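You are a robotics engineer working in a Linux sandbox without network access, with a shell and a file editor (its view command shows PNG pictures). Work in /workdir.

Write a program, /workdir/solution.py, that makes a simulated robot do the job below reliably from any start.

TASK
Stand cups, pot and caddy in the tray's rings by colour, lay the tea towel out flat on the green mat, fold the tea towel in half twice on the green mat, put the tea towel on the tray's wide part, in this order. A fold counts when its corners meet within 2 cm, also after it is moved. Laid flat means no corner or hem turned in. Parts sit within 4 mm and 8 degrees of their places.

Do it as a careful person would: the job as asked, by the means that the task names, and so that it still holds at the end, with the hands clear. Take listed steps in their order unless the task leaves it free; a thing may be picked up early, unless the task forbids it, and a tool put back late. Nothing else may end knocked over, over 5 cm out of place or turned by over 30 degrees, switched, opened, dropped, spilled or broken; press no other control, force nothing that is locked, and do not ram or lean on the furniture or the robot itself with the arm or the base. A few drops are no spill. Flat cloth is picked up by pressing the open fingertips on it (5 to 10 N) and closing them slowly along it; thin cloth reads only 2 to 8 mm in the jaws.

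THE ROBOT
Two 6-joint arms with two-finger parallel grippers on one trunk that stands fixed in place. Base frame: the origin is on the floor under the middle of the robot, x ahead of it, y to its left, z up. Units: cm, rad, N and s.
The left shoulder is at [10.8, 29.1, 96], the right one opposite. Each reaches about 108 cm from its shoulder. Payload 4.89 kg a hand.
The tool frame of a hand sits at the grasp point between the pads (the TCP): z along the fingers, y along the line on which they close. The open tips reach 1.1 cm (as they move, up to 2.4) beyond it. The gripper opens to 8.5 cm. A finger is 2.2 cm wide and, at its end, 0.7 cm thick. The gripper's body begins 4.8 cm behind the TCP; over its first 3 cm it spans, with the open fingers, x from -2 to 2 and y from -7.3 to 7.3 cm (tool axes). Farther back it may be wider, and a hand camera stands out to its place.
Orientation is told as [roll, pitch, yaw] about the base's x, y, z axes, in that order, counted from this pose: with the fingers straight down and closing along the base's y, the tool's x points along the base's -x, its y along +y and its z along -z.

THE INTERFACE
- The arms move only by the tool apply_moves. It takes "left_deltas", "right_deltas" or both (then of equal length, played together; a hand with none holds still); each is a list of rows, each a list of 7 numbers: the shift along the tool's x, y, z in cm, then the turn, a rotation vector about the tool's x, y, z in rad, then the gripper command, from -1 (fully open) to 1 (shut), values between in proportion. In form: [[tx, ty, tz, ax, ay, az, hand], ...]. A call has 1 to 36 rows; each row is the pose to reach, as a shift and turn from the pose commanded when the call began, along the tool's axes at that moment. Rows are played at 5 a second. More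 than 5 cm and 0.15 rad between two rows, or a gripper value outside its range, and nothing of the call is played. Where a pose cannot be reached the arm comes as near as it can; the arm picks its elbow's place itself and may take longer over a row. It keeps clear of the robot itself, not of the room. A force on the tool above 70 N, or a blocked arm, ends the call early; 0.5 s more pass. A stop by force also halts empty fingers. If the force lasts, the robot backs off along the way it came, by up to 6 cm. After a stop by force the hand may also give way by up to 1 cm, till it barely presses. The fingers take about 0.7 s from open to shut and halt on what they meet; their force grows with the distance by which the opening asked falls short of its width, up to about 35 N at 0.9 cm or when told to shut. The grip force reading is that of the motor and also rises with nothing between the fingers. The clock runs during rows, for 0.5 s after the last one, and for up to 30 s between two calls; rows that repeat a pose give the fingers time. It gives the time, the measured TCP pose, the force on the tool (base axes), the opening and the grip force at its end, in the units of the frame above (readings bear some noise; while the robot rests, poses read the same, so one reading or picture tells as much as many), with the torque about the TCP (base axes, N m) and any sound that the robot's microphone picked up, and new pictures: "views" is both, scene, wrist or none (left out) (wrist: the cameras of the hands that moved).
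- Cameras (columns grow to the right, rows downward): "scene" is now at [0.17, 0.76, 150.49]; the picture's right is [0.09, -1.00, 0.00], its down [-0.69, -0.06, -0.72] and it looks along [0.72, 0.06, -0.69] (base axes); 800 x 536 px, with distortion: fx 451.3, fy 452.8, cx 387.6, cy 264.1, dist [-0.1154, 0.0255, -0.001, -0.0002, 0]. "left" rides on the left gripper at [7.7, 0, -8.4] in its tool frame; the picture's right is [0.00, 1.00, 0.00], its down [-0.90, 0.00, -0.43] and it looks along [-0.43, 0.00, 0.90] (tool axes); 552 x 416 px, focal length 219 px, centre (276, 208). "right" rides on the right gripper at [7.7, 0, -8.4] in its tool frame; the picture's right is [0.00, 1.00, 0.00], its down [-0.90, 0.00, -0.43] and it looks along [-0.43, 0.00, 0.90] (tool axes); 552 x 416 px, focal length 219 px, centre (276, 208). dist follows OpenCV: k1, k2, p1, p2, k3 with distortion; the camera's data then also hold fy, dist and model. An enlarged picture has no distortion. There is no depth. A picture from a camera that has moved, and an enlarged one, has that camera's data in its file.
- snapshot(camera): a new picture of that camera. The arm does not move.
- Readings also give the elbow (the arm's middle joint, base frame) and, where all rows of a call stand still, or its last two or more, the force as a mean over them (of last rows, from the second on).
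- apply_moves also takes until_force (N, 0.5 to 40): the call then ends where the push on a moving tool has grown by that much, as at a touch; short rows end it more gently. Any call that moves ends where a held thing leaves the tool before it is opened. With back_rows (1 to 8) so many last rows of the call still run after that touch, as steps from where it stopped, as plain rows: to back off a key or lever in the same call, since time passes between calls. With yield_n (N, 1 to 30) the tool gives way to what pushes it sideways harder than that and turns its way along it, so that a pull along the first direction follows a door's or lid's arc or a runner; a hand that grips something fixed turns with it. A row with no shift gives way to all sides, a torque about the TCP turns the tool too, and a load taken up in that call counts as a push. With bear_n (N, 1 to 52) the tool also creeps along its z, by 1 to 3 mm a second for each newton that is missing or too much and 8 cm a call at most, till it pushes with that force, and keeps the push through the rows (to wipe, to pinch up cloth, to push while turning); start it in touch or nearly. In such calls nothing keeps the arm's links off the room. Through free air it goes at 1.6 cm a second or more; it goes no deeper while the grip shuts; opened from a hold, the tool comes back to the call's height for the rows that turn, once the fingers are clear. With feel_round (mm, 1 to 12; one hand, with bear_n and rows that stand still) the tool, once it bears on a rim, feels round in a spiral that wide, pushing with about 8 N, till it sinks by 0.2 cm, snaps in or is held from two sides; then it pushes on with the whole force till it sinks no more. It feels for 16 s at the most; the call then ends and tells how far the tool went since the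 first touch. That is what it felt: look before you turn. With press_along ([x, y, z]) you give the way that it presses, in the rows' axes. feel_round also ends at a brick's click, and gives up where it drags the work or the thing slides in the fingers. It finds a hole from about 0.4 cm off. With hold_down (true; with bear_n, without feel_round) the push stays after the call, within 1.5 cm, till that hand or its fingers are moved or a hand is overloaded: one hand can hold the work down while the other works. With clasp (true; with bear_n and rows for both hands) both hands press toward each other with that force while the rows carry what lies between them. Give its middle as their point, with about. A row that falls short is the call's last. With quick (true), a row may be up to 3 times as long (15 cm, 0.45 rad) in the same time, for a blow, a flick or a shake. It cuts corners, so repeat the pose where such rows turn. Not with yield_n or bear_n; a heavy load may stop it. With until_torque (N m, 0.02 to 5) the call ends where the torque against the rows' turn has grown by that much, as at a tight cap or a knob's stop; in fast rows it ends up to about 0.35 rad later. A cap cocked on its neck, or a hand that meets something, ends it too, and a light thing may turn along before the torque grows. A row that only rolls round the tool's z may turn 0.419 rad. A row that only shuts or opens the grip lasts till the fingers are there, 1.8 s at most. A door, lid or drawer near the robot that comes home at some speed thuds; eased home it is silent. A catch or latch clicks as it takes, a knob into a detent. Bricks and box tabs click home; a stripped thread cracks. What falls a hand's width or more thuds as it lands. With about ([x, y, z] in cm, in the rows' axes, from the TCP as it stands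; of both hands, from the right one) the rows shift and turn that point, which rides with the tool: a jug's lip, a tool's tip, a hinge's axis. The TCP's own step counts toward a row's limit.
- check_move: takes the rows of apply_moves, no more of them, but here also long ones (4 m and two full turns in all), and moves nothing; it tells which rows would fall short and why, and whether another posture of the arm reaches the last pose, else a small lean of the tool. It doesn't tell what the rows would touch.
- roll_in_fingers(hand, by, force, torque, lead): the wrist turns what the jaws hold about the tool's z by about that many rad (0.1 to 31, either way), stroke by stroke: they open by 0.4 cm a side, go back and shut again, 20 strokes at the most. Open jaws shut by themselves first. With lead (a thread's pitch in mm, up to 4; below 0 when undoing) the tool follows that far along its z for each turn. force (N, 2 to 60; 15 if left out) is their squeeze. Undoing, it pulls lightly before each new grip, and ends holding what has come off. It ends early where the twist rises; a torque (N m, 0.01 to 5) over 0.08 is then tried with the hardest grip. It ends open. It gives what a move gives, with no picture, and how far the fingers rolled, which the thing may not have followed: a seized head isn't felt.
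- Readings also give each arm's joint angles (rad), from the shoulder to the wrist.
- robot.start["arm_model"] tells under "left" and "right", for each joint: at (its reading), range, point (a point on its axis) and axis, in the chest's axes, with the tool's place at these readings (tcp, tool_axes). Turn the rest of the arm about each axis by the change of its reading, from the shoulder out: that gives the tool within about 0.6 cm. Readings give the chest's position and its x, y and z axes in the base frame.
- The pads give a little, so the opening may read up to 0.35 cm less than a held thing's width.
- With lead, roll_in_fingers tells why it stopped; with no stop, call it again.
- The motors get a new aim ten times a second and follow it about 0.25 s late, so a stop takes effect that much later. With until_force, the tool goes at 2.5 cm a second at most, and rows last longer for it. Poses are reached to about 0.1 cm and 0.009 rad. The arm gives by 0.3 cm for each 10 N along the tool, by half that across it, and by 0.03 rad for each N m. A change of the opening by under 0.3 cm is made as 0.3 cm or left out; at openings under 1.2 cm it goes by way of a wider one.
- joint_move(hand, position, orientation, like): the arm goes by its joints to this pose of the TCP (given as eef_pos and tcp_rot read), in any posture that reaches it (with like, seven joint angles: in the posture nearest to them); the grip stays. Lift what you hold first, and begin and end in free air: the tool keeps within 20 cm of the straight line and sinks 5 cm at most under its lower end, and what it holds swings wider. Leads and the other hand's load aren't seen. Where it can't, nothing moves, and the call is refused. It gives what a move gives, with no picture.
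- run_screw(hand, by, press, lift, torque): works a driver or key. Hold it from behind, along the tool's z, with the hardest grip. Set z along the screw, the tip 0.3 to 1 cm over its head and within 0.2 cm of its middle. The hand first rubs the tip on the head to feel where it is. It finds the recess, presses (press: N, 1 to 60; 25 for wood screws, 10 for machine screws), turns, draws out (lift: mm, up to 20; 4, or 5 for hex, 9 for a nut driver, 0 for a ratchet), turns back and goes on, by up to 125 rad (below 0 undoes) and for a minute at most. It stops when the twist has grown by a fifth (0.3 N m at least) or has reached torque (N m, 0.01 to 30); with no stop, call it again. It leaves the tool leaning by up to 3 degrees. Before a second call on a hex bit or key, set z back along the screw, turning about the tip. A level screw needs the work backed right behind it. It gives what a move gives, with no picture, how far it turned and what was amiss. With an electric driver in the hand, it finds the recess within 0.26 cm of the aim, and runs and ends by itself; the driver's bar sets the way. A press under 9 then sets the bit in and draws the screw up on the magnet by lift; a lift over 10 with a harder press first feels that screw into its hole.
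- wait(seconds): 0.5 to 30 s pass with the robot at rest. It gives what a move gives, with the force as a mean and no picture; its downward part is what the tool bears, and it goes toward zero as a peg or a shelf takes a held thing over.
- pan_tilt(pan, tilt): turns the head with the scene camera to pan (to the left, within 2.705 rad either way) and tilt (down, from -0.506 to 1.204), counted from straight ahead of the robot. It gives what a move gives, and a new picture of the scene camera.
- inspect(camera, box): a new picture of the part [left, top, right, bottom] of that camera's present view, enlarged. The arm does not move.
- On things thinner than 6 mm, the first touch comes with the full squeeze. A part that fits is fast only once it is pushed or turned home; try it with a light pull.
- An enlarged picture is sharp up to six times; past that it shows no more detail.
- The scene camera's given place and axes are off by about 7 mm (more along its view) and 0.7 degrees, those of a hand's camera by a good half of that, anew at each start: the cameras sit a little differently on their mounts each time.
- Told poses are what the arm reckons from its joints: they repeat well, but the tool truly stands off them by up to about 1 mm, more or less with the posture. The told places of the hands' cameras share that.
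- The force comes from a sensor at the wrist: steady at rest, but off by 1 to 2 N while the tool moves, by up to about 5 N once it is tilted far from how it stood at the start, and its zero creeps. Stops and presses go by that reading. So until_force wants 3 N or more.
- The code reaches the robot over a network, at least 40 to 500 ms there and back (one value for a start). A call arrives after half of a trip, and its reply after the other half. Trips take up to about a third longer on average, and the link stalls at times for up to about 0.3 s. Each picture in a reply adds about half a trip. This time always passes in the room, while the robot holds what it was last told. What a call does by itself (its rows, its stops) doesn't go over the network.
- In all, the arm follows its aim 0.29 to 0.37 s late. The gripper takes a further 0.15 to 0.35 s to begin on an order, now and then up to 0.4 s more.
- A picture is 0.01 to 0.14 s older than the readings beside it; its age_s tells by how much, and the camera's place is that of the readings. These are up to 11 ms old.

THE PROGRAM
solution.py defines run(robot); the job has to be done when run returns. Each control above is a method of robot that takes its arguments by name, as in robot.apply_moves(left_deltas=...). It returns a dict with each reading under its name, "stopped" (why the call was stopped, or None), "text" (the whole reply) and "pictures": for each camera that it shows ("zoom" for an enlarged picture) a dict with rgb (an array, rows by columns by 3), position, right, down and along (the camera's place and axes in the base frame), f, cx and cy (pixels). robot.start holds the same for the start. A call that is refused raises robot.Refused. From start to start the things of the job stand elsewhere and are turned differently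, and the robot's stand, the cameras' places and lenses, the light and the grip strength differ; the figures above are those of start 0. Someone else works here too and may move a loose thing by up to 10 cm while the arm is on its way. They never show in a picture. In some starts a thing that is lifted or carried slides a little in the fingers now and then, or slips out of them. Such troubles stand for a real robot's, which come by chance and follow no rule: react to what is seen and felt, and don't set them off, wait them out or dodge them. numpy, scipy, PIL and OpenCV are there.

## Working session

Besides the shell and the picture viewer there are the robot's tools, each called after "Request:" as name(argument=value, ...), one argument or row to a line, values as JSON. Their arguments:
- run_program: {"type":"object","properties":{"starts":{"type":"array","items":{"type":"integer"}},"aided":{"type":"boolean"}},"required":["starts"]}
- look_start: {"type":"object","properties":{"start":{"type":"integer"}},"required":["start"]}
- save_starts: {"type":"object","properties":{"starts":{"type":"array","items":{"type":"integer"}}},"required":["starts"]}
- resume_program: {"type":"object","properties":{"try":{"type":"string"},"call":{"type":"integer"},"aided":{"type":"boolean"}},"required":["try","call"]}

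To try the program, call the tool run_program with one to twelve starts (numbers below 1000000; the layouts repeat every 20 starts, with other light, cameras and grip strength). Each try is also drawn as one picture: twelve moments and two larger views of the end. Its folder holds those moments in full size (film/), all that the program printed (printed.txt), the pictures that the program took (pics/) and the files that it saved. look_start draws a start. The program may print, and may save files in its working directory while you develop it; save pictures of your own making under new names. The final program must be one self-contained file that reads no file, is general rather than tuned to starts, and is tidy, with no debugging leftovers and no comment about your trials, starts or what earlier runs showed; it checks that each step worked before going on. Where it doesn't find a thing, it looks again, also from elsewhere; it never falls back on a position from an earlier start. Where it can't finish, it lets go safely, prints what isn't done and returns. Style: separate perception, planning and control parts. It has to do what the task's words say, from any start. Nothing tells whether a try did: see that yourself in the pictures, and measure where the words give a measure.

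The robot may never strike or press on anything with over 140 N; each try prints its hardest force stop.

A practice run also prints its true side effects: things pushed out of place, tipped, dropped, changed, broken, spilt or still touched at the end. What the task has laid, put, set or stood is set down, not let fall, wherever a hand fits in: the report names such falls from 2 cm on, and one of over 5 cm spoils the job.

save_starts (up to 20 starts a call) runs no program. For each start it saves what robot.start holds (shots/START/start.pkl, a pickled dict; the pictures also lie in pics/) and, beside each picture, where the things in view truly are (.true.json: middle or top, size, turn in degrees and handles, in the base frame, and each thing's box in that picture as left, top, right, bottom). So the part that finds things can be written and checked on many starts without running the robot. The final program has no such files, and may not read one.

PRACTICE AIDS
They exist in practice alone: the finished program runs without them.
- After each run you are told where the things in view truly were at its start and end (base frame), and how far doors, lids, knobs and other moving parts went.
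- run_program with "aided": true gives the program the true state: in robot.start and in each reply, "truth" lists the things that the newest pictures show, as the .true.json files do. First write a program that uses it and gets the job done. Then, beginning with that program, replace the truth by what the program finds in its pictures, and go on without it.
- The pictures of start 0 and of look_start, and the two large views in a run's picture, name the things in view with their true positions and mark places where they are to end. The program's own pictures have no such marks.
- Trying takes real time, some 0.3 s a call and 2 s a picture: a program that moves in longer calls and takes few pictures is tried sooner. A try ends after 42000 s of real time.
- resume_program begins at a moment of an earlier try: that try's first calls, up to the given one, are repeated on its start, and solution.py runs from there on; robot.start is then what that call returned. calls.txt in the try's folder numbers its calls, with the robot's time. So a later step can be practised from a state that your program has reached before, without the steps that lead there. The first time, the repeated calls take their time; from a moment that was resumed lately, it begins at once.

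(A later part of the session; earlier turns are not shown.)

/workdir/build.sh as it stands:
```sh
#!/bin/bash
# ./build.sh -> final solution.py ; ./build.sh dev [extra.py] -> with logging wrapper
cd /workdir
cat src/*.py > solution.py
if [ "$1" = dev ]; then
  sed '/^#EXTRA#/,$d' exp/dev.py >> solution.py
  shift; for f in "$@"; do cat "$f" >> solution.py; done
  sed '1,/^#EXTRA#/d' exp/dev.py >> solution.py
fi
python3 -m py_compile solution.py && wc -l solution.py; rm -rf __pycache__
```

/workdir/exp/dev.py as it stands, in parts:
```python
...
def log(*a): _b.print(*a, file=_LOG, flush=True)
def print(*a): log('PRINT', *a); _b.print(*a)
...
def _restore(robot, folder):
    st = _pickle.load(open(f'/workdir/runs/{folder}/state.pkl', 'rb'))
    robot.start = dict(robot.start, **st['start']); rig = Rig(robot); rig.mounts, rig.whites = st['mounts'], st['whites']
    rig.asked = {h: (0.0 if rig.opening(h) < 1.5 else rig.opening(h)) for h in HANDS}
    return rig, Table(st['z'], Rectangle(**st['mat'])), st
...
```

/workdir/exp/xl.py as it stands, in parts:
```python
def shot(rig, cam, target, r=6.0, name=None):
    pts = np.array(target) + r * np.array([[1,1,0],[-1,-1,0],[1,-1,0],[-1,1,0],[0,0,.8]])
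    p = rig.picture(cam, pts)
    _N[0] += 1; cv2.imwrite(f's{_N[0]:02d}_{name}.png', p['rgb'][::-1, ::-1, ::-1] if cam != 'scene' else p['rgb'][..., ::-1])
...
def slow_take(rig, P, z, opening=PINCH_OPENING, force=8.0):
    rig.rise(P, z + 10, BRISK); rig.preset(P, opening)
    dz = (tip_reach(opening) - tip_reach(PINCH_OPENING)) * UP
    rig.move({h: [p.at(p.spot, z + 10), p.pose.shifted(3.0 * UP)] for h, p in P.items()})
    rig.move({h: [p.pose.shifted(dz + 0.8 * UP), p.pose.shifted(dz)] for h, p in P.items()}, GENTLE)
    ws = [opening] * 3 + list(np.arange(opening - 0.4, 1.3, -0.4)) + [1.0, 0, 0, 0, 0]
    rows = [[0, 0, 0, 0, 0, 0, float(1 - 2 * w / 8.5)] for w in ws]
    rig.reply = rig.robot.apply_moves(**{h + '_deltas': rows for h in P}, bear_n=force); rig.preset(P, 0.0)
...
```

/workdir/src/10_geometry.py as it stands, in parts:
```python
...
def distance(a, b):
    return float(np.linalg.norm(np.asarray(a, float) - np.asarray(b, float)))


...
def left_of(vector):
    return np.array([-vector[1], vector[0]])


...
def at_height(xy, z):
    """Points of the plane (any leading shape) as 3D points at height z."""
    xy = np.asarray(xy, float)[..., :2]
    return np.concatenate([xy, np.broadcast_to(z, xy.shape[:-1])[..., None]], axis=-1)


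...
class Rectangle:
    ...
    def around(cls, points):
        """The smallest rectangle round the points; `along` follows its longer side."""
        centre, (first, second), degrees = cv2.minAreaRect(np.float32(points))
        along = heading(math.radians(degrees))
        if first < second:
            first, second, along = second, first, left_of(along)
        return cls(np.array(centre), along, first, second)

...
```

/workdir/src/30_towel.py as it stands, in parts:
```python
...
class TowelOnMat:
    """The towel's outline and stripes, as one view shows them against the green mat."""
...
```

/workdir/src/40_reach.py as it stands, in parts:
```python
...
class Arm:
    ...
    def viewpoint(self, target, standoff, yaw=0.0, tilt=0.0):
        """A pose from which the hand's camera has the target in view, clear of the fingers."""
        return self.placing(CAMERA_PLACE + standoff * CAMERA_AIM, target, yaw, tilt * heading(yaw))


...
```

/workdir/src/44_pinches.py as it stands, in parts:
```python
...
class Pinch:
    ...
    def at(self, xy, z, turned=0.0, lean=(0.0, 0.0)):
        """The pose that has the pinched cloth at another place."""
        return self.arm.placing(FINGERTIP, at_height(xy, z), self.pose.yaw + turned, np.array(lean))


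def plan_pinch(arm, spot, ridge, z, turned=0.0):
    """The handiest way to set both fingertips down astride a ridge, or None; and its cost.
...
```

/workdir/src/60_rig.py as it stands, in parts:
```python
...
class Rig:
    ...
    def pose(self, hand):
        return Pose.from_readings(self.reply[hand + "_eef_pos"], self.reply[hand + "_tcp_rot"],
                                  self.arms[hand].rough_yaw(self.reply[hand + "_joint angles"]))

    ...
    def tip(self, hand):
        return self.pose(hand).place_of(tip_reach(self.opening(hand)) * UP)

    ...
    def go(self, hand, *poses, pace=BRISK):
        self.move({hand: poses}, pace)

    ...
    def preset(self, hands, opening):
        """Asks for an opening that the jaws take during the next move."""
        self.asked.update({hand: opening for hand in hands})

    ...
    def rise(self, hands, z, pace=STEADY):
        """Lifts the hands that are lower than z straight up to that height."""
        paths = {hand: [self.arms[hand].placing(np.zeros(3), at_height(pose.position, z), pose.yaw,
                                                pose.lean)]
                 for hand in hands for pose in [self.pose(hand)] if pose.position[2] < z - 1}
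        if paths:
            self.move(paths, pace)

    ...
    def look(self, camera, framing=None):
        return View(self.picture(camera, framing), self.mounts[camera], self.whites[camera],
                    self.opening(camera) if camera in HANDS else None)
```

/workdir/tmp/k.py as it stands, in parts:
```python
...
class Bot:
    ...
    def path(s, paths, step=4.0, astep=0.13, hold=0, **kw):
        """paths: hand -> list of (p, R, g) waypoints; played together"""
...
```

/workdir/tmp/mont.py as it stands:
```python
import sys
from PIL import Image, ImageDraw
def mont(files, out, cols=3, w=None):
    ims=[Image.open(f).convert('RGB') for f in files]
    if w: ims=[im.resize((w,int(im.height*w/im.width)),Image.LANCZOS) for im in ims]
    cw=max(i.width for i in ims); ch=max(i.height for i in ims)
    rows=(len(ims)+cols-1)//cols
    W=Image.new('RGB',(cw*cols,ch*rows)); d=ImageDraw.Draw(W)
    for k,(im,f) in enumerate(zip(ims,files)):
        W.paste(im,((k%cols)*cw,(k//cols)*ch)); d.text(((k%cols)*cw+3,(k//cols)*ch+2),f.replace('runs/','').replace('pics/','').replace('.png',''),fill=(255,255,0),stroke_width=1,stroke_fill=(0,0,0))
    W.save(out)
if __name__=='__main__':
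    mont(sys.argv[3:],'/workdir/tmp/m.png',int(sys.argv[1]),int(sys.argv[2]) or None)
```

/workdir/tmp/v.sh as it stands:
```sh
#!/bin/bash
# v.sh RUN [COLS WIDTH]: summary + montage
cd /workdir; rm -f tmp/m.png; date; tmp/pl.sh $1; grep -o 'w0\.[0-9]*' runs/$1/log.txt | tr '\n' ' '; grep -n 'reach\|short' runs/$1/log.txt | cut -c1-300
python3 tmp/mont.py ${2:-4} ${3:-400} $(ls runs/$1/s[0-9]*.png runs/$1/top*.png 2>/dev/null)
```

```bash
cd /workdir
cat >> exp/xl.py <<'E'
RUN = int(_os.path.basename(_os.getcwd()).split('_')[0]) if _os.path.basename(_os.getcwd())[:3].isdigit() else -1
def spread():
    c = np.array(TRUTH['tea towel']['own_corners'])[:, :2]
    log('   > SPREAD', np.round([distance(c[i], c[j]) for i, j in ((0, 1), (2, 3), (0, 3), (1, 2), (0, 2), (1, 3))], 1))
def open_on_floor(rig, hands, opening, force):
    ws = [0, 0, 0] + list(np.arange(1.2, opening, 0.6)) + [opening] * 3
    rows = [[0, 0, 0, 0, 0, 0, float(1 - 2 * w / 8.5)] for w in ws]
    rig.reply = rig.robot.apply_moves(**{h + '_deltas': rows for h in hands}, bear_n=force); rig.preset(hands, opening)
E
cat > exp/x9.py <<'E'
def run(robot):
    rig, table, st = _restore(robot, '008_start1'); CAP[0] = 3500
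    z = table.z; V = RUN - 18
    tw = TowelOnMat(rig.look('right'), table.mat, z); spread()
    r = Rectangle.around(tw.outline); a = r.along * np.sign(r.along[1]); e = r.centre + r.length / 2 * a
    opening, inset, force = [(8.0, 5.3, 8.0), (6.5, 4.5, 16.0)][V]
    p = plan_pinch(rig.arms['left'], e - inset * a, -left_of(a), z + 0.3)[0]
    rig.go('right', rig.arms['right'].viewpoint(at_height(e, z + 8), 52.0, 1.0, 0.5))
    slow_take(rig, {'left': p}, z, opening, force)
    shot(rig, 'left', rig.tip('left'), 8, 'pinch3')
    rig.go('left', p.at(p.spot + (0, 1), z + 7), pace=2.0)
    shot(rig, 'scene', at_height(p.spot - (0, 6), z + 3), 13, 'lift'); spread()
    t = -p.pose.yaw
    rig.go('left', p.at((84, 2), z + 7, t), p.at((92.9, 10), z + 7, t), p.at((92.9, 24), z + 7, t), pace=3.0)
    shot(rig, 'scene', at_height((92.9, 18), z + 3), 13, 'rim'); spread()
    rig.go('left', p.at((92.9, 36), z + 4.5, t), p.at((92.9, 42), z + 2.0, t), p.at((92.9, 42), z + 1.2, t), pace=2.0)
    shot(rig, 'left', rig.tip('left'), 8, 'laid3'); spread()
    open_on_floor(rig, ['left'], opening, 4.0)
    rig.rise(['left'], z + 14)
    rig.go('left', rig.arms['left'].viewpoint(np.array([92.9, 35.3, z]), 32.0))
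    shot(rig, 'left', (92.9, 35.3, z), 14, 'end'); spread()
E
./build.sh dev exp/xl.py exp/x9.py; cat tmp/pl.sh
```

```text
1764 solution.py
#!/bin/bash
# pl.sh RUN: picture lines + widths only, and a montage
grep -E 'pic |>|PRINT|Error|END|^[a-z]' /workdir/runs/$1/log.txt | sed -e 's/np.float64(\([^)]*\))/\1/g; s/array(\(\[[^]]*\]\))/\1/g; s/, /,/g; s/  */ /g; s/ pic [a-z]* towel//; s/,7\([0-9]\.[0-9]\)\]/,\1]/g' | uniq -f1 | cut -c1-${2:-200}
```

Request:
resume_program(
  try="017_start1",
  call=132,
  aided=true,
)

```text
start 1: the program ran to its end; ended at 308 s after 16 calls; force stops 0; side effects: none; picture: runs/018_start1/film.png
truly, at the start (base frame, cm): tea tray middle [89.1, 35.4, 73.0], turned -1.0 degrees; small tea cup middle [64.2, 16.4, 74.6], turned -98.0 degrees; small tea cup middle [93.2, 15.1, 74.6], turned 136.0 degrees; sugar pot middle [53.0, 20.7, 74.8], turned 40.0 degrees; tea caddy middle [80.2, 15.9, 74.8], turned 12.0 degrees; tea towel middle [62.6, 38.7, 73.8], its own corners [[67.2, 50.2, 72.1], [59.4, 44.7, 72.1], [65.4, 24.5, 72.1], [63.4, 33.5, 75.0]], 22% lying open; green mat top [79.0, -15.2, 72.0], turned -90.0 degrees; tray's wide part top [92.9, 35.3, 72.6], turned -1.0 degrees
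truly, at the end (base frame, cm): tea tray middle [89.1, 35.4, 73.0], turned -1.0 degrees; small tea cup middle [64.2, 16.4, 74.6], turned -98.0 degrees; small tea cup middle [92.8, 18.5, 75.3], turned 142.0 degrees; sugar pot middle [53.0, 20.7, 74.8], turned 40.0 degrees; tea caddy middle [80.0, 16.7, 74.8], turned 15.0 degrees; tea towel middle [93.0, 35.1, 73.6], its own corners [[86.2, 27.1, 72.7], [84.0, 26.7, 72.7], [83.0, 26.6, 72.7], [87.3, 26.3, 72.8]], 26% lying open; green mat top [79.0, -15.2, 72.0], turned -90.0 degrees; tray's wide part top [92.9, 35.3, 72.6], turned -1.0 degrees; teapot middle [88.0, 75.0, 79.9], turned 110.0 degrees
```

```bash
cd /workdir; tmp/v.sh 018_start1 3 520
```

```text
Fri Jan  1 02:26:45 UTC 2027
 1 [[61.0,-17.7,2.2],[59.4,-18.9,2.1],[59.3,-19.4,2.1],[61.2,-17.9,2.1]] 0.27 75.4
 > SPREAD [2. 2.4 0.3 0.5 2.4 2.1]
 6 [[60.9,-15.0,2.2],[59.3,-16.0,2.1],[59.1,-16.0,2.3],[61.0,-15.2,2.1]] 0.2 76.2
 8 [[59.8,-11.4,2.3],[58.0,-12.0,2.2],[57.9,-11.8,2.3],[60.0,-11.6,2.2]] 0.19 81.8
 > SPREAD [1.9 2.1 0.3 0.2 1.9 2. ]
 10 [[87.4,13.4,2.3],[85.5,12.9,2.1],[85.2,13.1,2.1],[87.6,13.0,2.1]] 0.16 82.1
 > SPREAD [2. 2.4 0.4 0.4 2.2 2.1]
 12 [[86.4,28.7,2.7],[84.2,28.5,2.7],[83.7,28.7,2.7],[87.6,27.3,3.1]] 0.2 76.8
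 > SPREAD [2.2 4.1 1.8 0.5 2.7 3.6]
 16 [[86.2,27.1,2.7],[84.0,26.7,2.7],[83.0,26.6,2.7],[87.3,26.3,2.8]] 0.26 76.0
 > SPREAD [2.2 4.3 1.4 1. 3.2 3.3]
END real 3231
w0.53 w0.53 w0.53 w0.53 
```

View /workdir/tmp/m.png

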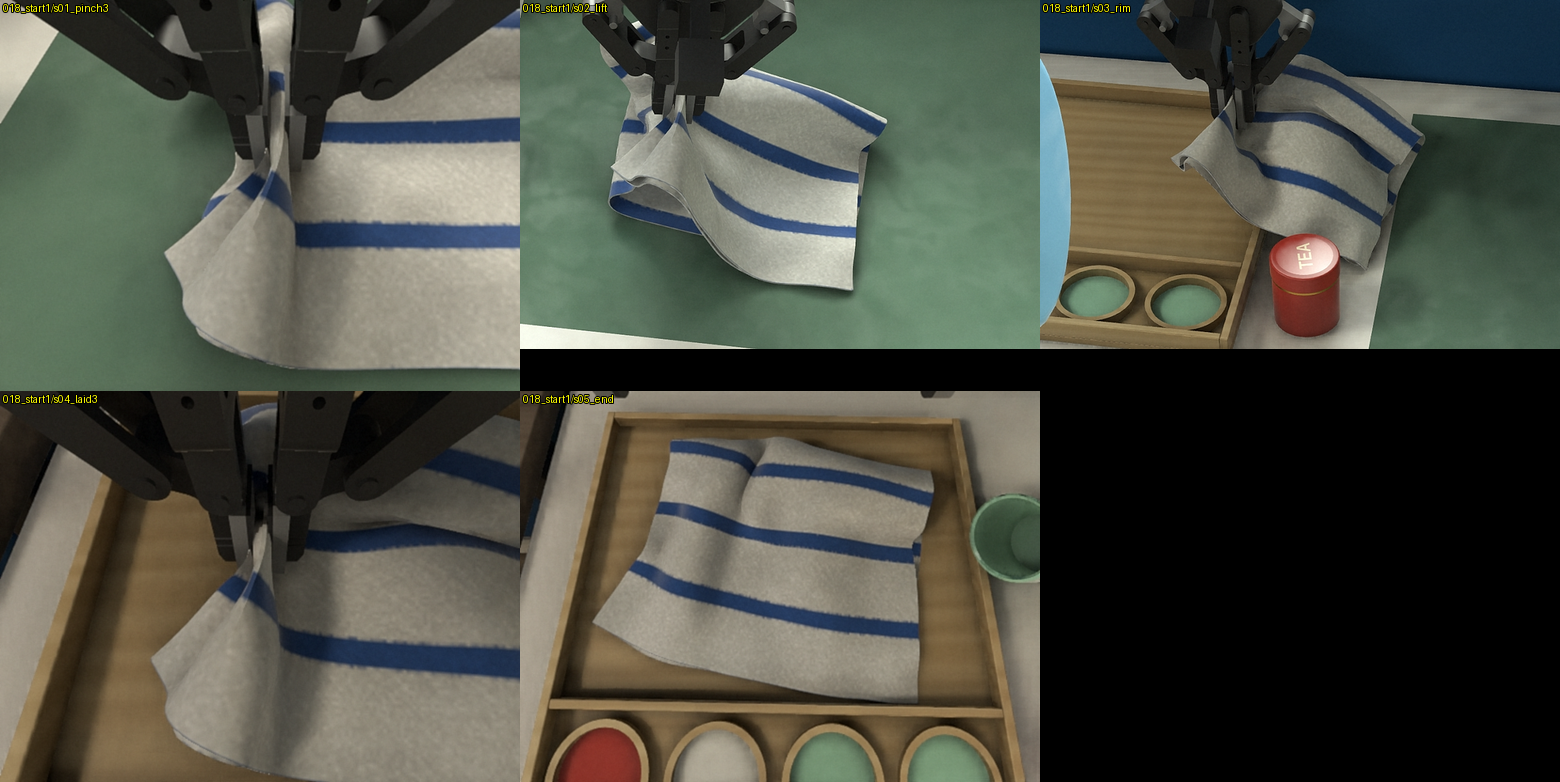

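```bash
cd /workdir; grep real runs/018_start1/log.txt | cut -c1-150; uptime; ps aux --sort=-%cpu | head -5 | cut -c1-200
```

```text
  2 real 2565 t 276.5 n13 r [52.06, -16.49, 114.63] [ 0.  -0.5  1. ] F[-0.7, -0.8, -0.2] w3.05 g0.1 
  3 real 2577 t 279.6 n12 l [65.66, -0.99, 77.55] [ 0.   -0.    0.09] F[-0.4, -0.4, -0.1] w7.99 g0.0 
  4 real 2594 t 281.5 n6 l [65.72, -1.1, 73.65] [-0.   -0.    0.09] F[-0.9, -0.6, 1.2] w7.99 g0.9 
  5 real 2760 t 288.4 n24 l [65.81, -1.16, 74.73] [-0.01 -0.    0.09] F[-1.9, -2.5, 8.4] w0.53 g36.0 
  7 real 2823 t 290.4 n6 l [65.64, -0.04, 80.99] [0.01 0.01 0.09] F[-0.6, -0.6, -1.0] w0.53 g35.7 
  9 real 2970 t 294.8 n18 l [92.88, 24.0, 81.32] [-0. -0. -0.] F[-0.9, -1.5, 0.0] w0.53 g35.7 
 11 real 3087 t 298.2 n13 l [92.91, 42.07, 75.74] [0. 0. 0.] F[-0.3, -0.2, 5.2] w0.53 g36.0 
 13 real 3199 t 303.9 n18 l [92.88, 42.05, 74.14] [-0.01  0.   -0.  ] F[-0.9, -0.4, 2.9] w8.16 g0.7 
 14 real 3222 t 305.8 n6 l [92.83, 41.93, 86.01] [-0.  0. -0.] F[-0.9, -0.7, -0.4] w8.11 g0.0 
 15 real 3230 t 307.5 n5 l [92.86, 35.28, 94.69] [ 0.   -0.    0.01] F[-0.7, -0.5, -0.3] w8.11 g0.1 
END real 3231
 02:27:11 up 10:53,  0 users,  load average: 0.11, 0.03, 0.01
USER       PID %CPU %MEM    VSZ   RSS TTY      STAT START   TIME COMMAND
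root      5009  0.3  0.0      0     0 ?        I    01:31   0:10 [kdamond.0]
root         1  0.2  0.3  65708 13376 ?        S<Ll  2026   1:48 /process_api --firecracker-init --addr 0.0.0.0:2024 --max-ws-buffer-size 32768 --block-local-connections --log-vsock-port 5002 --contro
root      4817  0.0  0.0      0     0 ?        I    01:22   0:00 [kworker/0:0-mm_percpu_wq]
```

```bash
cd /workdir; ls runs/008_start1 runs/008_start5; tmp/pl.sh 008_start1 260 | tail -22; tmp/pl.sh 008_start5 260 | tail -12; python3 tmp/mont.py 5 310 $(ls runs/008_start1/top*.png runs/008_start5/top*.png 2>/dev/null)
```

```text
runs/008_start1:
calls.txt
film
film.png
log.txt
pics
printed.txt
solution.py
state.pkl
top01.png
top02.png
top03.png
top04.png
top05.png
top06.png
top07.png

runs/008_start5:
calls.txt
film
film.png
log.txt
pics
printed.txt
solution.py
state.pkl
 50 [[83.8,9.9,2.3],[76.1,-14.7,2.6],[63.6,-21.3,2.1],[66.4,-29.1,2.1]] 0.35 74.9
 > look_at_mat ('top3 area 450','[73.13 -9.45] 44.2 x 15.4 dir 60 dent 6.1')
 > plan_spreads ([([ 55.75,-25.01],'B',0.34),([ 66.7,-29.4],'B',0.97),([ 75.6 ,-21.51],'W',0.35),([ 76.48,-14.46],'W',0.0),([84.25,10.33],'W',0.18)],({'left': ([82.88, 8.87],-1.99,[-0.,-0.]),'right': ([ 65.82,-27.6 ],1.15,[0.,0.])},{'left': 0.41601350188667396
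PRINT Looking again: the fingers did not catch the towel.
 58 [[83.6,9.9,2.5],[76.1,-14.8,2.6],[63.6,-21.3,2.1],[66.6,-29.6,2.1]] 0.35 74.9
 > look_at_mat ('top4 area 451','[73.13 -9.4 ] 44.4 x 15.4 dir 60 dent 6.2')
 > plan_spreads ([([ 55.79,-25.23],'B',0.28),([ 66.79,-29.68],'B',0.98),([ 75.61,-21.43],'W',0.33),([ 76.46,-14.51],'W',0.0),([83.71,10.08],'W',0.08)],({'left': ([82.38, 8.6 ],-1.97,[-0.,-0.]),'right': ([ 66. ,-27.84],1.17,[0.,0.])},{'left': 0.4023945744181976
PRINT Looking again: the fingers did not catch the towel.
 66 [[83.7,9.8,2.7],[76.1,-14.8,2.6],[63.6,-21.3,2.1],[66.8,-29.7,2.1]] 0.35 74.9
 > look_at_mat ('top5 area 451','[73.15 -9.32] 44.6 x 15.3 dir 61 dent 6.2')
 > plan_spreads ([([ 55.94,-25.5 ],'B',0.08),([ 67.02,-29.76],'B',0.99),([ 75.57,-21.49],'W',0.48),([ 76.48,-14.46],'W',0.0),([83.79,10.31],'W',0.07)],({'left': ([82.42, 8.84],-1.97,[-0.,-0.]),'right': ([ 66.23,-27.92],1.17,[0.,0.])},{'left': 0.396249326436758
 > pull_taut 41.362837987245975
 77 [[84.3,9.4,2.4],[57.3,8.7,2.1],[61.4,-33.3,2.2],[84.5,-33.9,2.2]] 0.93 73.9
 > look_at_mat ('top6 area 1207','[ 70.5 -12.35] 44.2 x 29.2 dir 90 dent 2.8')
 > plan_spreads ([([ 58.72,-34.21],'B',0.1),([ 84.62,-34.46],'W',0.9),([84.24,10.1 ],'W',0.22),([57.35, 8.69],'W',0.88)],({'left': ([58.19, 6.81],-1.66,[-0.,-0.]),'right': ([ 83.59,-32.67],1.58,[-0., 0.])},{'left': 0.0917887310815706,'right': -0.01343004928197
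PRINT Looking again: the fingers did not catch the towel.
 85 [[85.0,9.8,2.5],[56.2,8.7,2.1],[62.5,-33.1,2.2],[85.2,-33.7,2.2]] 0.95 74.0
 > look_at_mat ('top7 area 1235','[ 70.97 -12.24] 44.4 x 29.3 dir 91 dent 3.1')
 > plan_spreads ([([ 59.89,-34.25],'B',0.11),([ 85.37,-34.36],'B',0.0),([85.12,10.38],'W',0.2),([56.38, 8.71],'W',0.98)],({'left': ([57.89, 7.4 ],-1.49,[ 0.,-0.]),'right': ([ 61.22,-32.76],1.65,[-0., 0.])},{'left': -0.0814053944692823,'right': -0.0814053944692
 > pull_taut 42.067090171632735
 if _time.time() - _T0 > CAP[0]: raise RuntimeError('dev time cap')
RuntimeError: dev time cap
 2 [[63.3,43.2,2.3],[59.9,34.6,2.1],[74.6,19.4,2.1],[74.7,24.1,2.1]] 0.2 78.0
 > touch_table 72.12488219168512
 9 [[63.3,43.2,2.3],[59.9,34.6,2.1],[74.6,19.4,2.1],[74.7,24.1,2.1]] 0.2 78.0
 > calibrate_mount ([ 0.09, 0.04, 0.06,-0. , 0. , 0. ],[ 84.13,-20.1 ],0.13)
 > calibrate_mount ([ 0.68, 0.11,-0.83, 0. ,-0. ,-0. ],[ 83.85,-20.07],0.1)
 > calibrate_mount ([-0.83, 0.59, 0.02,-0.01,-0. , 0. ],[ 83.85,-20.07],0.05)
 23 [[63.3,43.2,2.3],[59.9,34.6,2.1],[74.6,19.4,2.1],[74.7,24.1,2.1]] 0.2 78.0
<run_path>.Trouble: stopped in row 5 (left hand): the held thing left the tool; the commanded pose is now the measured one
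```

View /workdir/tmp/m.png

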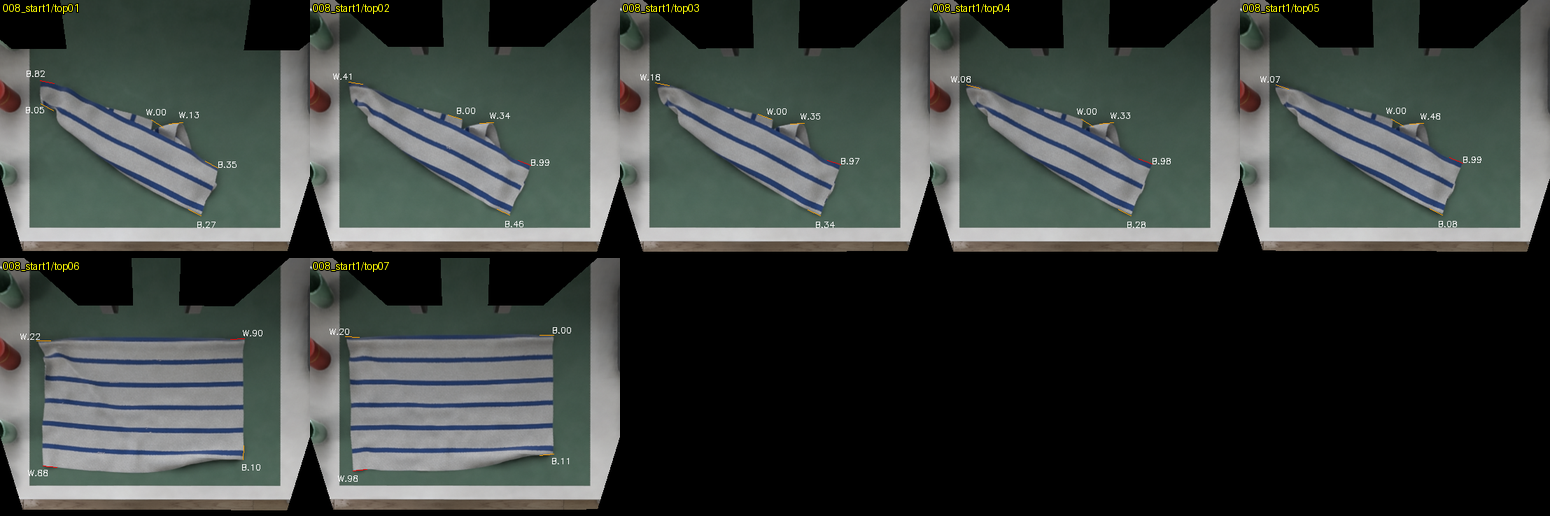

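```bash
cd /workdir; ls shots/0 shots/0/pics; python3 - <<'E'
import json,glob,cv2,numpy as np
tiles=[]
for s in range(20):
    best=None
    for f in glob.glob(f'shots/{s}/pics/*.true.json'):
        d=json.load(open(f)); items=d if isinstance(d,list) else d.get('things',d)
        for t in items:
            if t['name']=='tea towel':
                b=t['box']; a=(b[2]-b[0])*(b[3]-b[1])
                if 'left' in f or best is None:
                    if best is None or a>best[0]: best=(a,f,t)
    a,f,t=best
    im=cv2.imread(f.replace('.true.json','.png')); b=t['box']
    cx,cy=(b[0]+b[2])/2,(b[1]+b[3])/2; h=max(b[2]-b[0],b[3]-b[1])/2+8
    M=np.array([[150/h,0,150-cx*150/h],[0,150/h,150-cy*150/h]])
    o=cv2.warpAffine(im,M,(300,300),flags=cv2.INTER_CUBIC); cv2.putText(o,str(s),(4,16),0,.6,(0,255,255),1); tiles.append(o)
    print(s,f.split('_')[-1][:5],t['centre'],t['own_corners'],t['top_z'],t['lies_open'])
cv2.imwrite('tmp/m.png',np.vstack([np.hstack(tiles[i:i+5]) for i in range(0,20,5)]))
E
```

```text
shots/0:
pics
start.pkl

shots/0/pics:
000_left.json
000_left.png
000_left.true.json
000_right.json
000_right.png
000_right.true.json
000_scene.json
000_scene.png
000_scene.true.json
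0 left. [72.8, 36.7, 73.8] [[71.5, 49.4, 72.2], [67.0, 41.7, 72.1], [78.2, 22.4, 72.1], [68.9, 30.4, 74.0]] 78.1 0.19
1 left. [62.6, 38.7, 73.8] [[67.2, 50.2, 72.1], [59.4, 44.7, 72.1], [65.4, 24.5, 72.1], [63.4, 33.5, 75.0]] 78.9 0.22
2 left. [71.5, 35.4, 74.0] [[70.4, 47.9, 72.1], [65.5, 40.0, 72.1], [78.4, 23.5, 72.1], [79.6, 26.5, 72.1]] 79.0 0.21
3 left. [59.7, 38.3, 74.0] [[57.7, 50.1, 72.1], [54.4, 41.3, 72.1], [66.4, 24.8, 72.3], [54.9, 34.2, 73.0]] 78.1 0.19
4 left. [71.1, 36.2, 73.9] [[69.7, 48.0, 72.1], [64.6, 40.0, 72.1], [78.0, 22.4, 72.1], [80.3, 28.3, 72.1]] 78.3 0.22
5 left. [65.9, 31.1, 74.0] [[63.3, 43.2, 72.3], [59.9, 34.6, 72.1], [74.6, 19.4, 72.1], [74.7, 24.1, 72.1]] 78.0 0.2
6 left. [63.6, 31.8, 74.1] [[62.6, 43.2, 72.1], [58.3, 35.9, 72.1], [71.6, 18.7, 72.1], [59.8, 24.8, 74.5]] 78.5 0.2
7 left. [69.0, 34.4, 74.1] [[70.3, 47.2, 72.1], [64.3, 40.7, 72.1], [72.5, 20.5, 72.1], [73.5, 25.8, 72.1]] 78.2 0.21
8 left. [66.1, 34.8, 73.9] [[65.0, 47.8, 72.1], [60.9, 38.8, 72.1], [73.4, 20.2, 72.1], [62.1, 32.3, 73.1]] 78.2 0.21
9 left. [69.6, 41.0, 73.9] [[70.2, 53.2, 72.3], [64.8, 45.5, 72.1], [73.7, 26.6, 72.1], [63.7, 36.0, 72.8]] 78.1 0.18
10 left. [63.6, 41.1, 74.0] [[62.1, 53.9, 72.1], [58.8, 45.1, 72.1], [70.5, 28.8, 72.1], [58.1, 37.0, 73.8]] 77.4 0.22
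11 left. [62.6, 38.7, 74.2] [[66.4, 49.4, 72.1], [59.5, 45.0, 72.1], [64.0, 23.4, 73.6], [61.5, 36.6, 77.8]] 78.6 0.19
12 left. [64.2, 35.3, 74.0] [[63.6, 48.1, 72.2], [58.5, 40.0, 72.1], [68.4, 21.0, 72.1], [63.8, 31.2, 76.1]] 78.4 0.19
13 left. [67.8, 36.7, 73.8] [[66.5, 49.4, 72.2], [62.0, 41.7, 72.1], [73.2, 22.4, 72.1], [63.9, 30.4, 74.0]] 78.1 0.19
14 left. [64.4, 33.1, 74.2] [[65.9, 44.4, 72.1], [59.7, 38.7, 72.1], [69.9, 19.7, 72.2], [67.9, 27.8, 73.5]] 79.2 0.2
15 left. [66.7, 28.5, 74.0] [[68.6, 39.7, 72.1], [62.7, 33.1, 72.1], [71.3, 13.9, 72.1], [61.3, 25.7, 74.1]] 78.3 0.2
16 left. [59.2, 38.7, 73.8] [[56.5, 51.0, 72.2], [52.1, 44.8, 72.1], [67.0, 25.7, 72.7], [67.3, 27.8, 72.2]] 78.8 0.25
17 left. [63.9, 26.6, 74.1] [[61.7, 40.2, 72.1], [57.3, 31.6, 72.1], [70.2, 13.3, 72.2], [72.6, 16.9, 72.1]] 79.2 0.24
18 left. [65.8, 32.4, 74.0] [[61.7, 44.5, 72.1], [60.0, 34.9, 72.1], [75.4, 20.4, 72.1], [62.5, 26.0, 72.1]] 77.8 0.19
19 left. [62.6, 39.0, 74.1] [[57.5, 51.0, 72.1], [55.3, 44.6, 72.1], [70.4, 27.6, 74.8], [69.5, 28.8, 73.2]] 79.8 0.22
```

View /workdir/tmp/m.png

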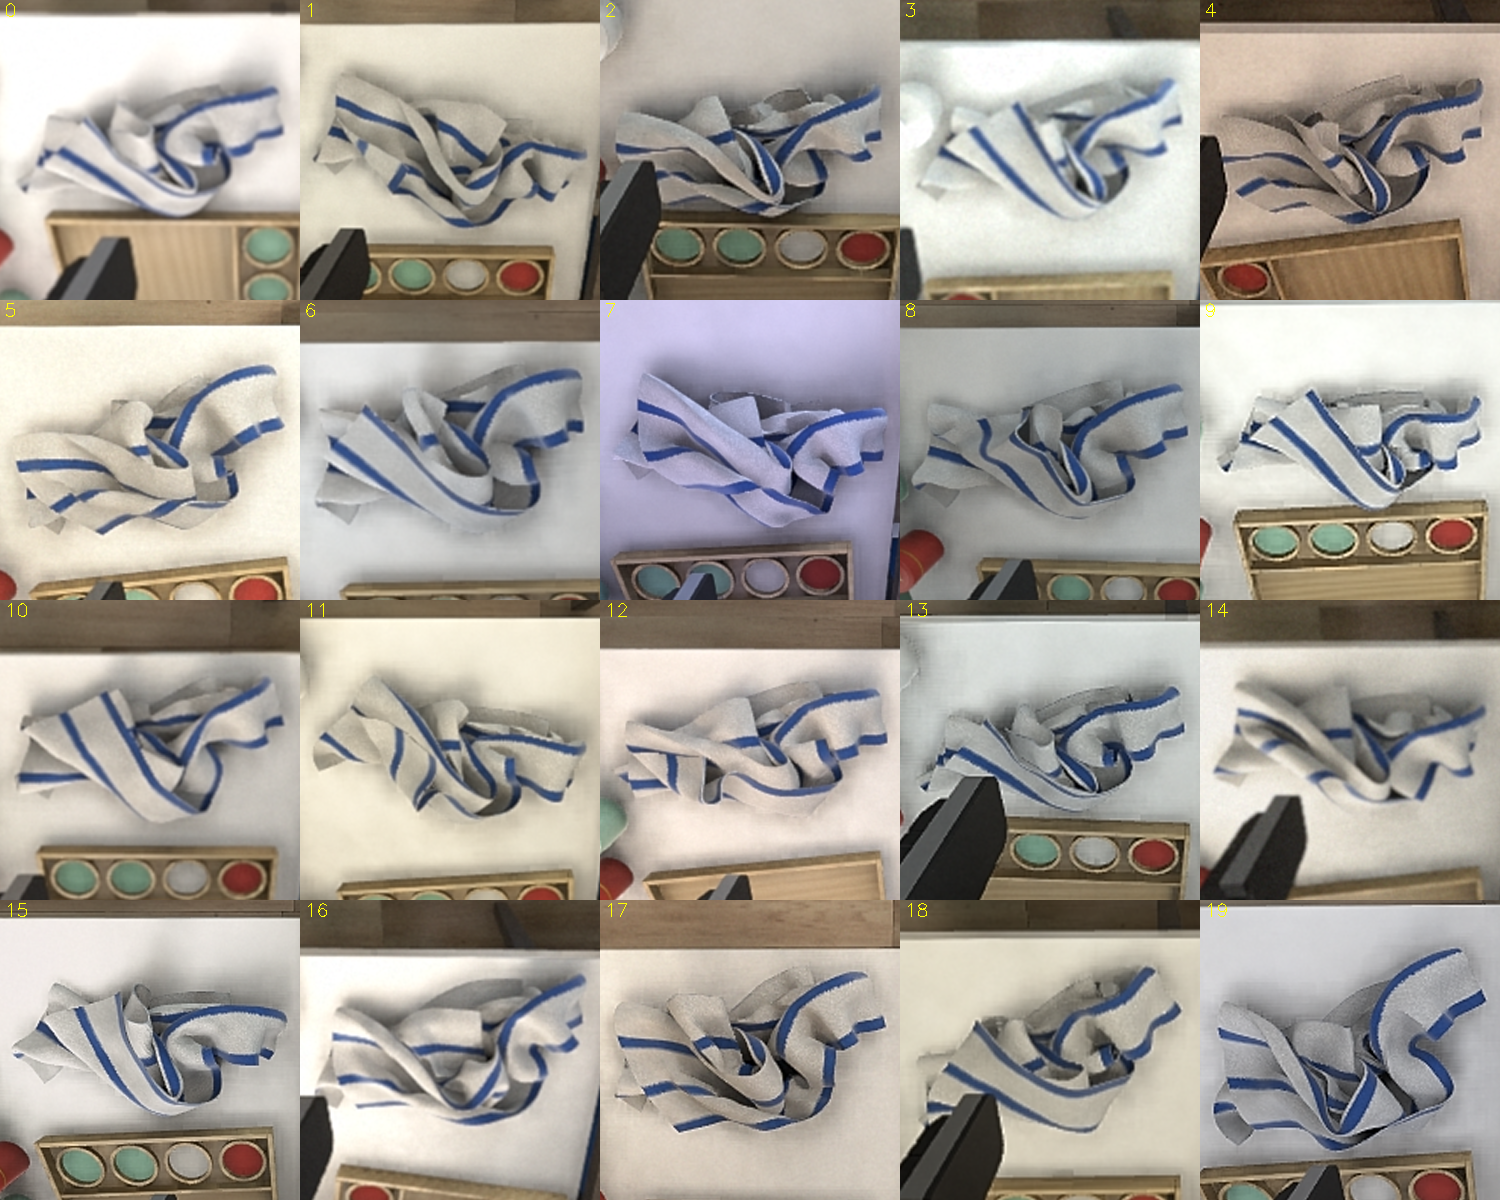

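```bash
cd /workdir; cat > exp/x9.py <<'E'
def run(robot):
    rig, table, st = _restore(robot, '008_start1'); CAP[0] = 5000
    z = table.z; V = RUN - 19
    tw = TowelOnMat(rig.look('right'), table.mat, z); spread()
    r = Rectangle.around(tw.outline); a = r.along * np.sign(r.along[1]); e = r.centre + r.length / 2 * a
    opening, inset, force = [(8.0, 7.5, 8.0), (6.5, 4.5, 16.0)][V]
    p = plan_pinch(rig.arms['left'], e - inset * a, -left_of(a), z + 0.3)[0]
    rig.go('right', rig.arms['right'].viewpoint(at_height(e, z + 8), 52.0, 1.0, 0.5))
    slow_take(rig, {'left': p}, z, opening, force)
    shot(rig, 'left', rig.tip('left'), 8, 'pinch3')
    rig.go('left', p.at(p.spot + (0, 1), z + 7), pace=2.0)
    shot(rig, 'scene', at_height(p.spot - (0, 3), z + 3), 11, 'lift'); spread()
    t = -p.pose.yaw
    rig.go('left', p.at((72, 2), z + 19, t), p.at((92.9, 24), z + 19, t), pace=4.0)
    shot(rig, 'scene', at_height((92.9, 24), z + 12), 11, 'hang'); spread()
    rig.go('left', p.at((92.9, 24), z + 13, t), p.at((92.9, 30), z + 8, t), p.at((92.9, 37), z + 3.5, t), p.at((92.9, 39.5), z + 1.5, t), pace=2.0)
    shot(rig, 'left', rig.tip('left'), 8, 'laid3'); spread()
    open_on_floor(rig, ['left'], opening, 4.0)
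    rig.rise(['left'], z + 14)
    rig.go('left', rig.arms['left'].viewpoint(np.array([92.9, 35.3, z]), 32.0))
    shot(rig, 'left', (92.9, 35.3, z), 14, 'end'); spread()
E
./build.sh dev exp/xl.py exp/x9.py; tmp/pl.sh 015_start1 | head -12;  tmp/pl.sh 017_start1 | head -8; grep real runs/017_start1/log.txt | head -9 | cut -c1-260
```

```text
1764 solution.py
 1 [[79.0,7.6,2.2],[49.8,7.4,2.1],[50.1,-36.1,2.1],[79.3,-35.5,2.1]] 1.0 72.9
 6 [[79.0,6.1,2.2],[49.7,5.7,2.1],[49.9,-34.3,2.1],[79.1,-33.9,2.1]] 0.92 73.7
 8 [[84.0,-18.1,3.0],[54.8,-18.4,3.4],[55.0,-18.4,3.3],[83.0,-18.5,3.1]] 0.06 95.0
 13 [[84.9,-9.1,2.1],[55.2,-10.0,2.1],[55.0,-10.6,2.1],[84.1,-10.1,2.1]] 0.5 73.6
 > look_at_mat ('top3 area 667','[69.82 0.33] 30.6 x 22.2 dir 0 dent 0.7')
 17 [[83.6,-9.6,2.1],[56.7,-10.0,2.2],[56.9,-10.6,2.1],[82.8,-10.4,2.1]] 0.46 73.8
 20 [[58.0,2.2,3.5],[40.4,3.9,64.6],[44.9,-10.1,4.5],[45.0,-9.4,5.1]] 0.18 88.9
 24 [[65.9,2.6,2.1],[50.1,2.2,2.4],[58.5,-10.0,2.1],[58.8,-9.1,2.2]] 0.32 75.5
 > look_at_mat ('top8 area 380','[63.69 0.55] 21.9 x 20.6 dir 89 dent 5.3')
END real 692
 1 [[84.9,-9.1,2.1],[55.2,-10.0,2.1],[55.0,-10.6,2.1],[84.1,-10.1,2.1]] 0.5 73.6
 5 [[80.5,-10.4,2.1],[58.2,-10.3,2.1],[58.0,-10.8,2.2],[80.4,-10.6,2.2]] 0.41 75.2
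 7 [[46.1,-17.3,4.9],[43.3,-18.1,4.7],[43.7,-19.3,5.1],[46.1,-17.5,5.6]] 0.09 89.5
 11 [[61.0,-17.7,2.2],[59.4,-18.9,2.1],[59.3,-19.4,2.1],[61.2,-17.9,2.1]] 0.27 75.4
 > look_at_mat ('top4 area 361','[66.23 -7.45] 23.4 x 16.3 dir 95 dent 1.2')
 18 [[60.9,-15.8,2.2],[59.3,-17.0,2.6],[57.7,-15.8,2.1],[61.1,-16.0,2.1]] 0.25 75.3
 20 [[67.0,0.4,2.1],[59.1,5.8,8.8],[57.7,1.7,81.2],[71.7,1.1,3.4]] 0.11 100.1
 21 [[67.0,0.4,2.1],[59.8,5.6,8.7],[57.5,1.0,81.1],[71.9,1.0,3.4]] 0.11 100.1
  2 real   20 t 243.7 n16 l [69.68, 9.02, 77.34] [-0.01  0.01 -1.57] F[-0.3, -0.6, 0.2] w6.05 g0.0 r [69.8, -8.3, 77.44] [0.   0.   1.57] F[-0.2, 0.1, 0.7] w6.07 g0.1 
  3 real   34 t 245.4 n5 l [69.77, 8.97, 74.12] [ 0.    0.   -1.57] F[-0.5, -0.2, 0.8] w6.05 g0.6 r [69.78, -8.19, 74.16] [0.   0.   1.57] F[-1.2, 0.3, 3.6] w6.07 g0.9 
  4 real  225 t 257.3 n19 l [69.83, 8.88, 74.62] [ 0.01 -0.   -1.57] F[0.7, -2.0, 8.0] w0.43 g11.3 r [69.9, -8.15, 74.74] [-0.01  0.    1.57] F[0.5, 2.5, 8.0] w0.43 g35.8 
  6 real  294 t 261.3 n16 l [44.9, 0.86, 89.07] [-0.01  0.   -1.57] F[-0.4, -3.5, -1.1] w0.43 g11.1 r [44.8, -16.33, 88.97] [ 0.01 -0.    1.57] F[0.3, 3.4, -0.3] w0.43 g35.9 
  8 real  390 t 265.9 n19 l [70.86, 0.98, 75.57] [-0.    0.   -1.57] F[-1.1, -3.2, 0.4] w0.43 g10.9 r [70.94, -16.19, 75.73] [ 0.   -0.    1.57] F[-1.0, 2.6, 3.0] w0.43 g35.8 
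  9 real  417 t 267.4 n1 l [70.92, 1.12, 75.52] [ 0.    0.   -1.57] F[-1.0, -0.2, 0.1] w3.05 g0.1 r [70.97, -16.29, 75.54] [ 0.   -0.    1.57] F[-0.5, 0.5, 0.6] w3.05 g0.0 
 10 real  438 t 269.1 n5 l [70.93, 1.07, 84.05] [ 0.    0.   -1.57] F[-0.9, -0.5, -0.5] w3.05 g0.0 r [70.92, -16.2, 84.08] [ 0.   -0.    1.57] F[0.2, 0.2, -0.2] w3.05 g0.0 
 12 real  449 t 272.7 n14 l [57.88, 33.9, 96.0] [-0.01 -0.   -0.6 ] F[-0.6, -0.6, -0.6] w3.05 g0.1 r [66.94, -15.12, 114.12] [-0. -0. -0.] F[0.3, 0.5, 0.0] w3.05 g0.0 
 14 real  460 t 276.2 n13 r [52.09, -16.49, 114.62] [ 0.  -0.5  1. ] F[-0.7, -1.1, 0.0] w3.05 g0.0 
```

Request:
resume_program(
  try="017_start1",
  call=132,
  aided=true,
)

```text
start 1: the program ran to its end; ended at 314 s after 16 calls; force stops 0; side effects: none; picture: runs/019_start1/film.png
truly, at the start (base frame, cm): tea tray middle [89.1, 35.4, 73.0], turned -1.0 degrees; small tea cup middle [64.2, 16.4, 74.6], turned -98.0 degrees; small tea cup middle [93.2, 15.1, 74.6], turned 136.0 degrees; sugar pot middle [53.0, 20.7, 74.8], turned 40.0 degrees; tea caddy middle [80.2, 15.9, 74.8], turned 12.0 degrees; tea towel middle [62.6, 38.7, 73.8], its own corners [[67.2, 50.2, 72.1], [59.4, 44.7, 72.1], [65.4, 24.5, 72.1], [63.4, 33.5, 75.0]], 22% lying open; green mat top [79.0, -15.2, 72.0], turned -90.0 degrees; tray's wide part top [92.9, 35.3, 72.6], turned -1.0 degrees
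truly, at the end (base frame, cm): tea tray middle [89.1, 35.4, 73.0], turned -1.0 degrees; small tea cup middle [64.2, 16.4, 74.6], turned -98.0 degrees; small tea cup middle [93.2, 15.1, 74.6], turned 136.0 degrees; sugar pot middle [53.0, 20.7, 74.8], turned 40.0 degrees; tea caddy middle [80.0, 16.7, 74.8], turned 15.0 degrees; tea towel middle [93.5, 33.8, 73.5], its own corners [[87.2, 25.5, 72.7], [85.9, 24.3, 72.8], [85.1, 24.5, 72.7], [90.0, 23.7, 73.2]], 24% lying open; green mat top [79.0, -15.2, 72.0], turned -90.0 degrees; tray's wide part top [92.9, 35.3, 72.6], turned -1.0 degrees; teapot middle [88.0, 75.0, 79.9], turned 110.0 degrees
```

```bash
cd /workdir; tmp/v.sh 019_start1 3 520
```

```text
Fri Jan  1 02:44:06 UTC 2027
 1 [[61.0,-17.7,2.2],[59.4,-18.9,2.1],[59.3,-19.4,2.1],[61.2,-17.9,2.1]] 0.27 75.4
 > SPREAD [2. 2.4 0.3 0.5 2.4 2.1]
 6 [[60.8,-15.6,2.2],[59.1,-16.4,2.3],[59.0,-16.2,2.4],[61.0,-15.8,2.1]] 0.19 76.3
 8 [[59.9,-11.7,2.3],[58.1,-12.3,2.3],[57.9,-12.1,2.4],[60.0,-12.0,2.2]] 0.17 81.7
 > SPREAD [1.9 2.1 0.3 0.3 2. 1.9]
 10 [[86.9,24.5,9.2],[85.2,23.2,8.7],[85.6,23.1,8.9],[89.4,23.3,6.8]] 0.07 94.3
 > SPREAD [2.1 3.8 2.8 0.4 1.9 4.2]
 12 [[86.7,27.8,2.7],[85.4,26.8,2.7],[84.7,27.0,2.7],[89.4,25.9,3.2]] 0.21 76.8
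 > SPREAD [1.6 4.8 3.3 0.7 2.2 4.1]
 16 [[87.2,25.5,2.7],[85.9,24.3,2.8],[85.1,24.5,2.7],[90.0,23.7,3.2]] 0.24 76.8
 > SPREAD [1.8 5. 3.3 0.8 2.3 4.1]
END real 513
w0.48 w0.48 w0.48 w0.48 
```

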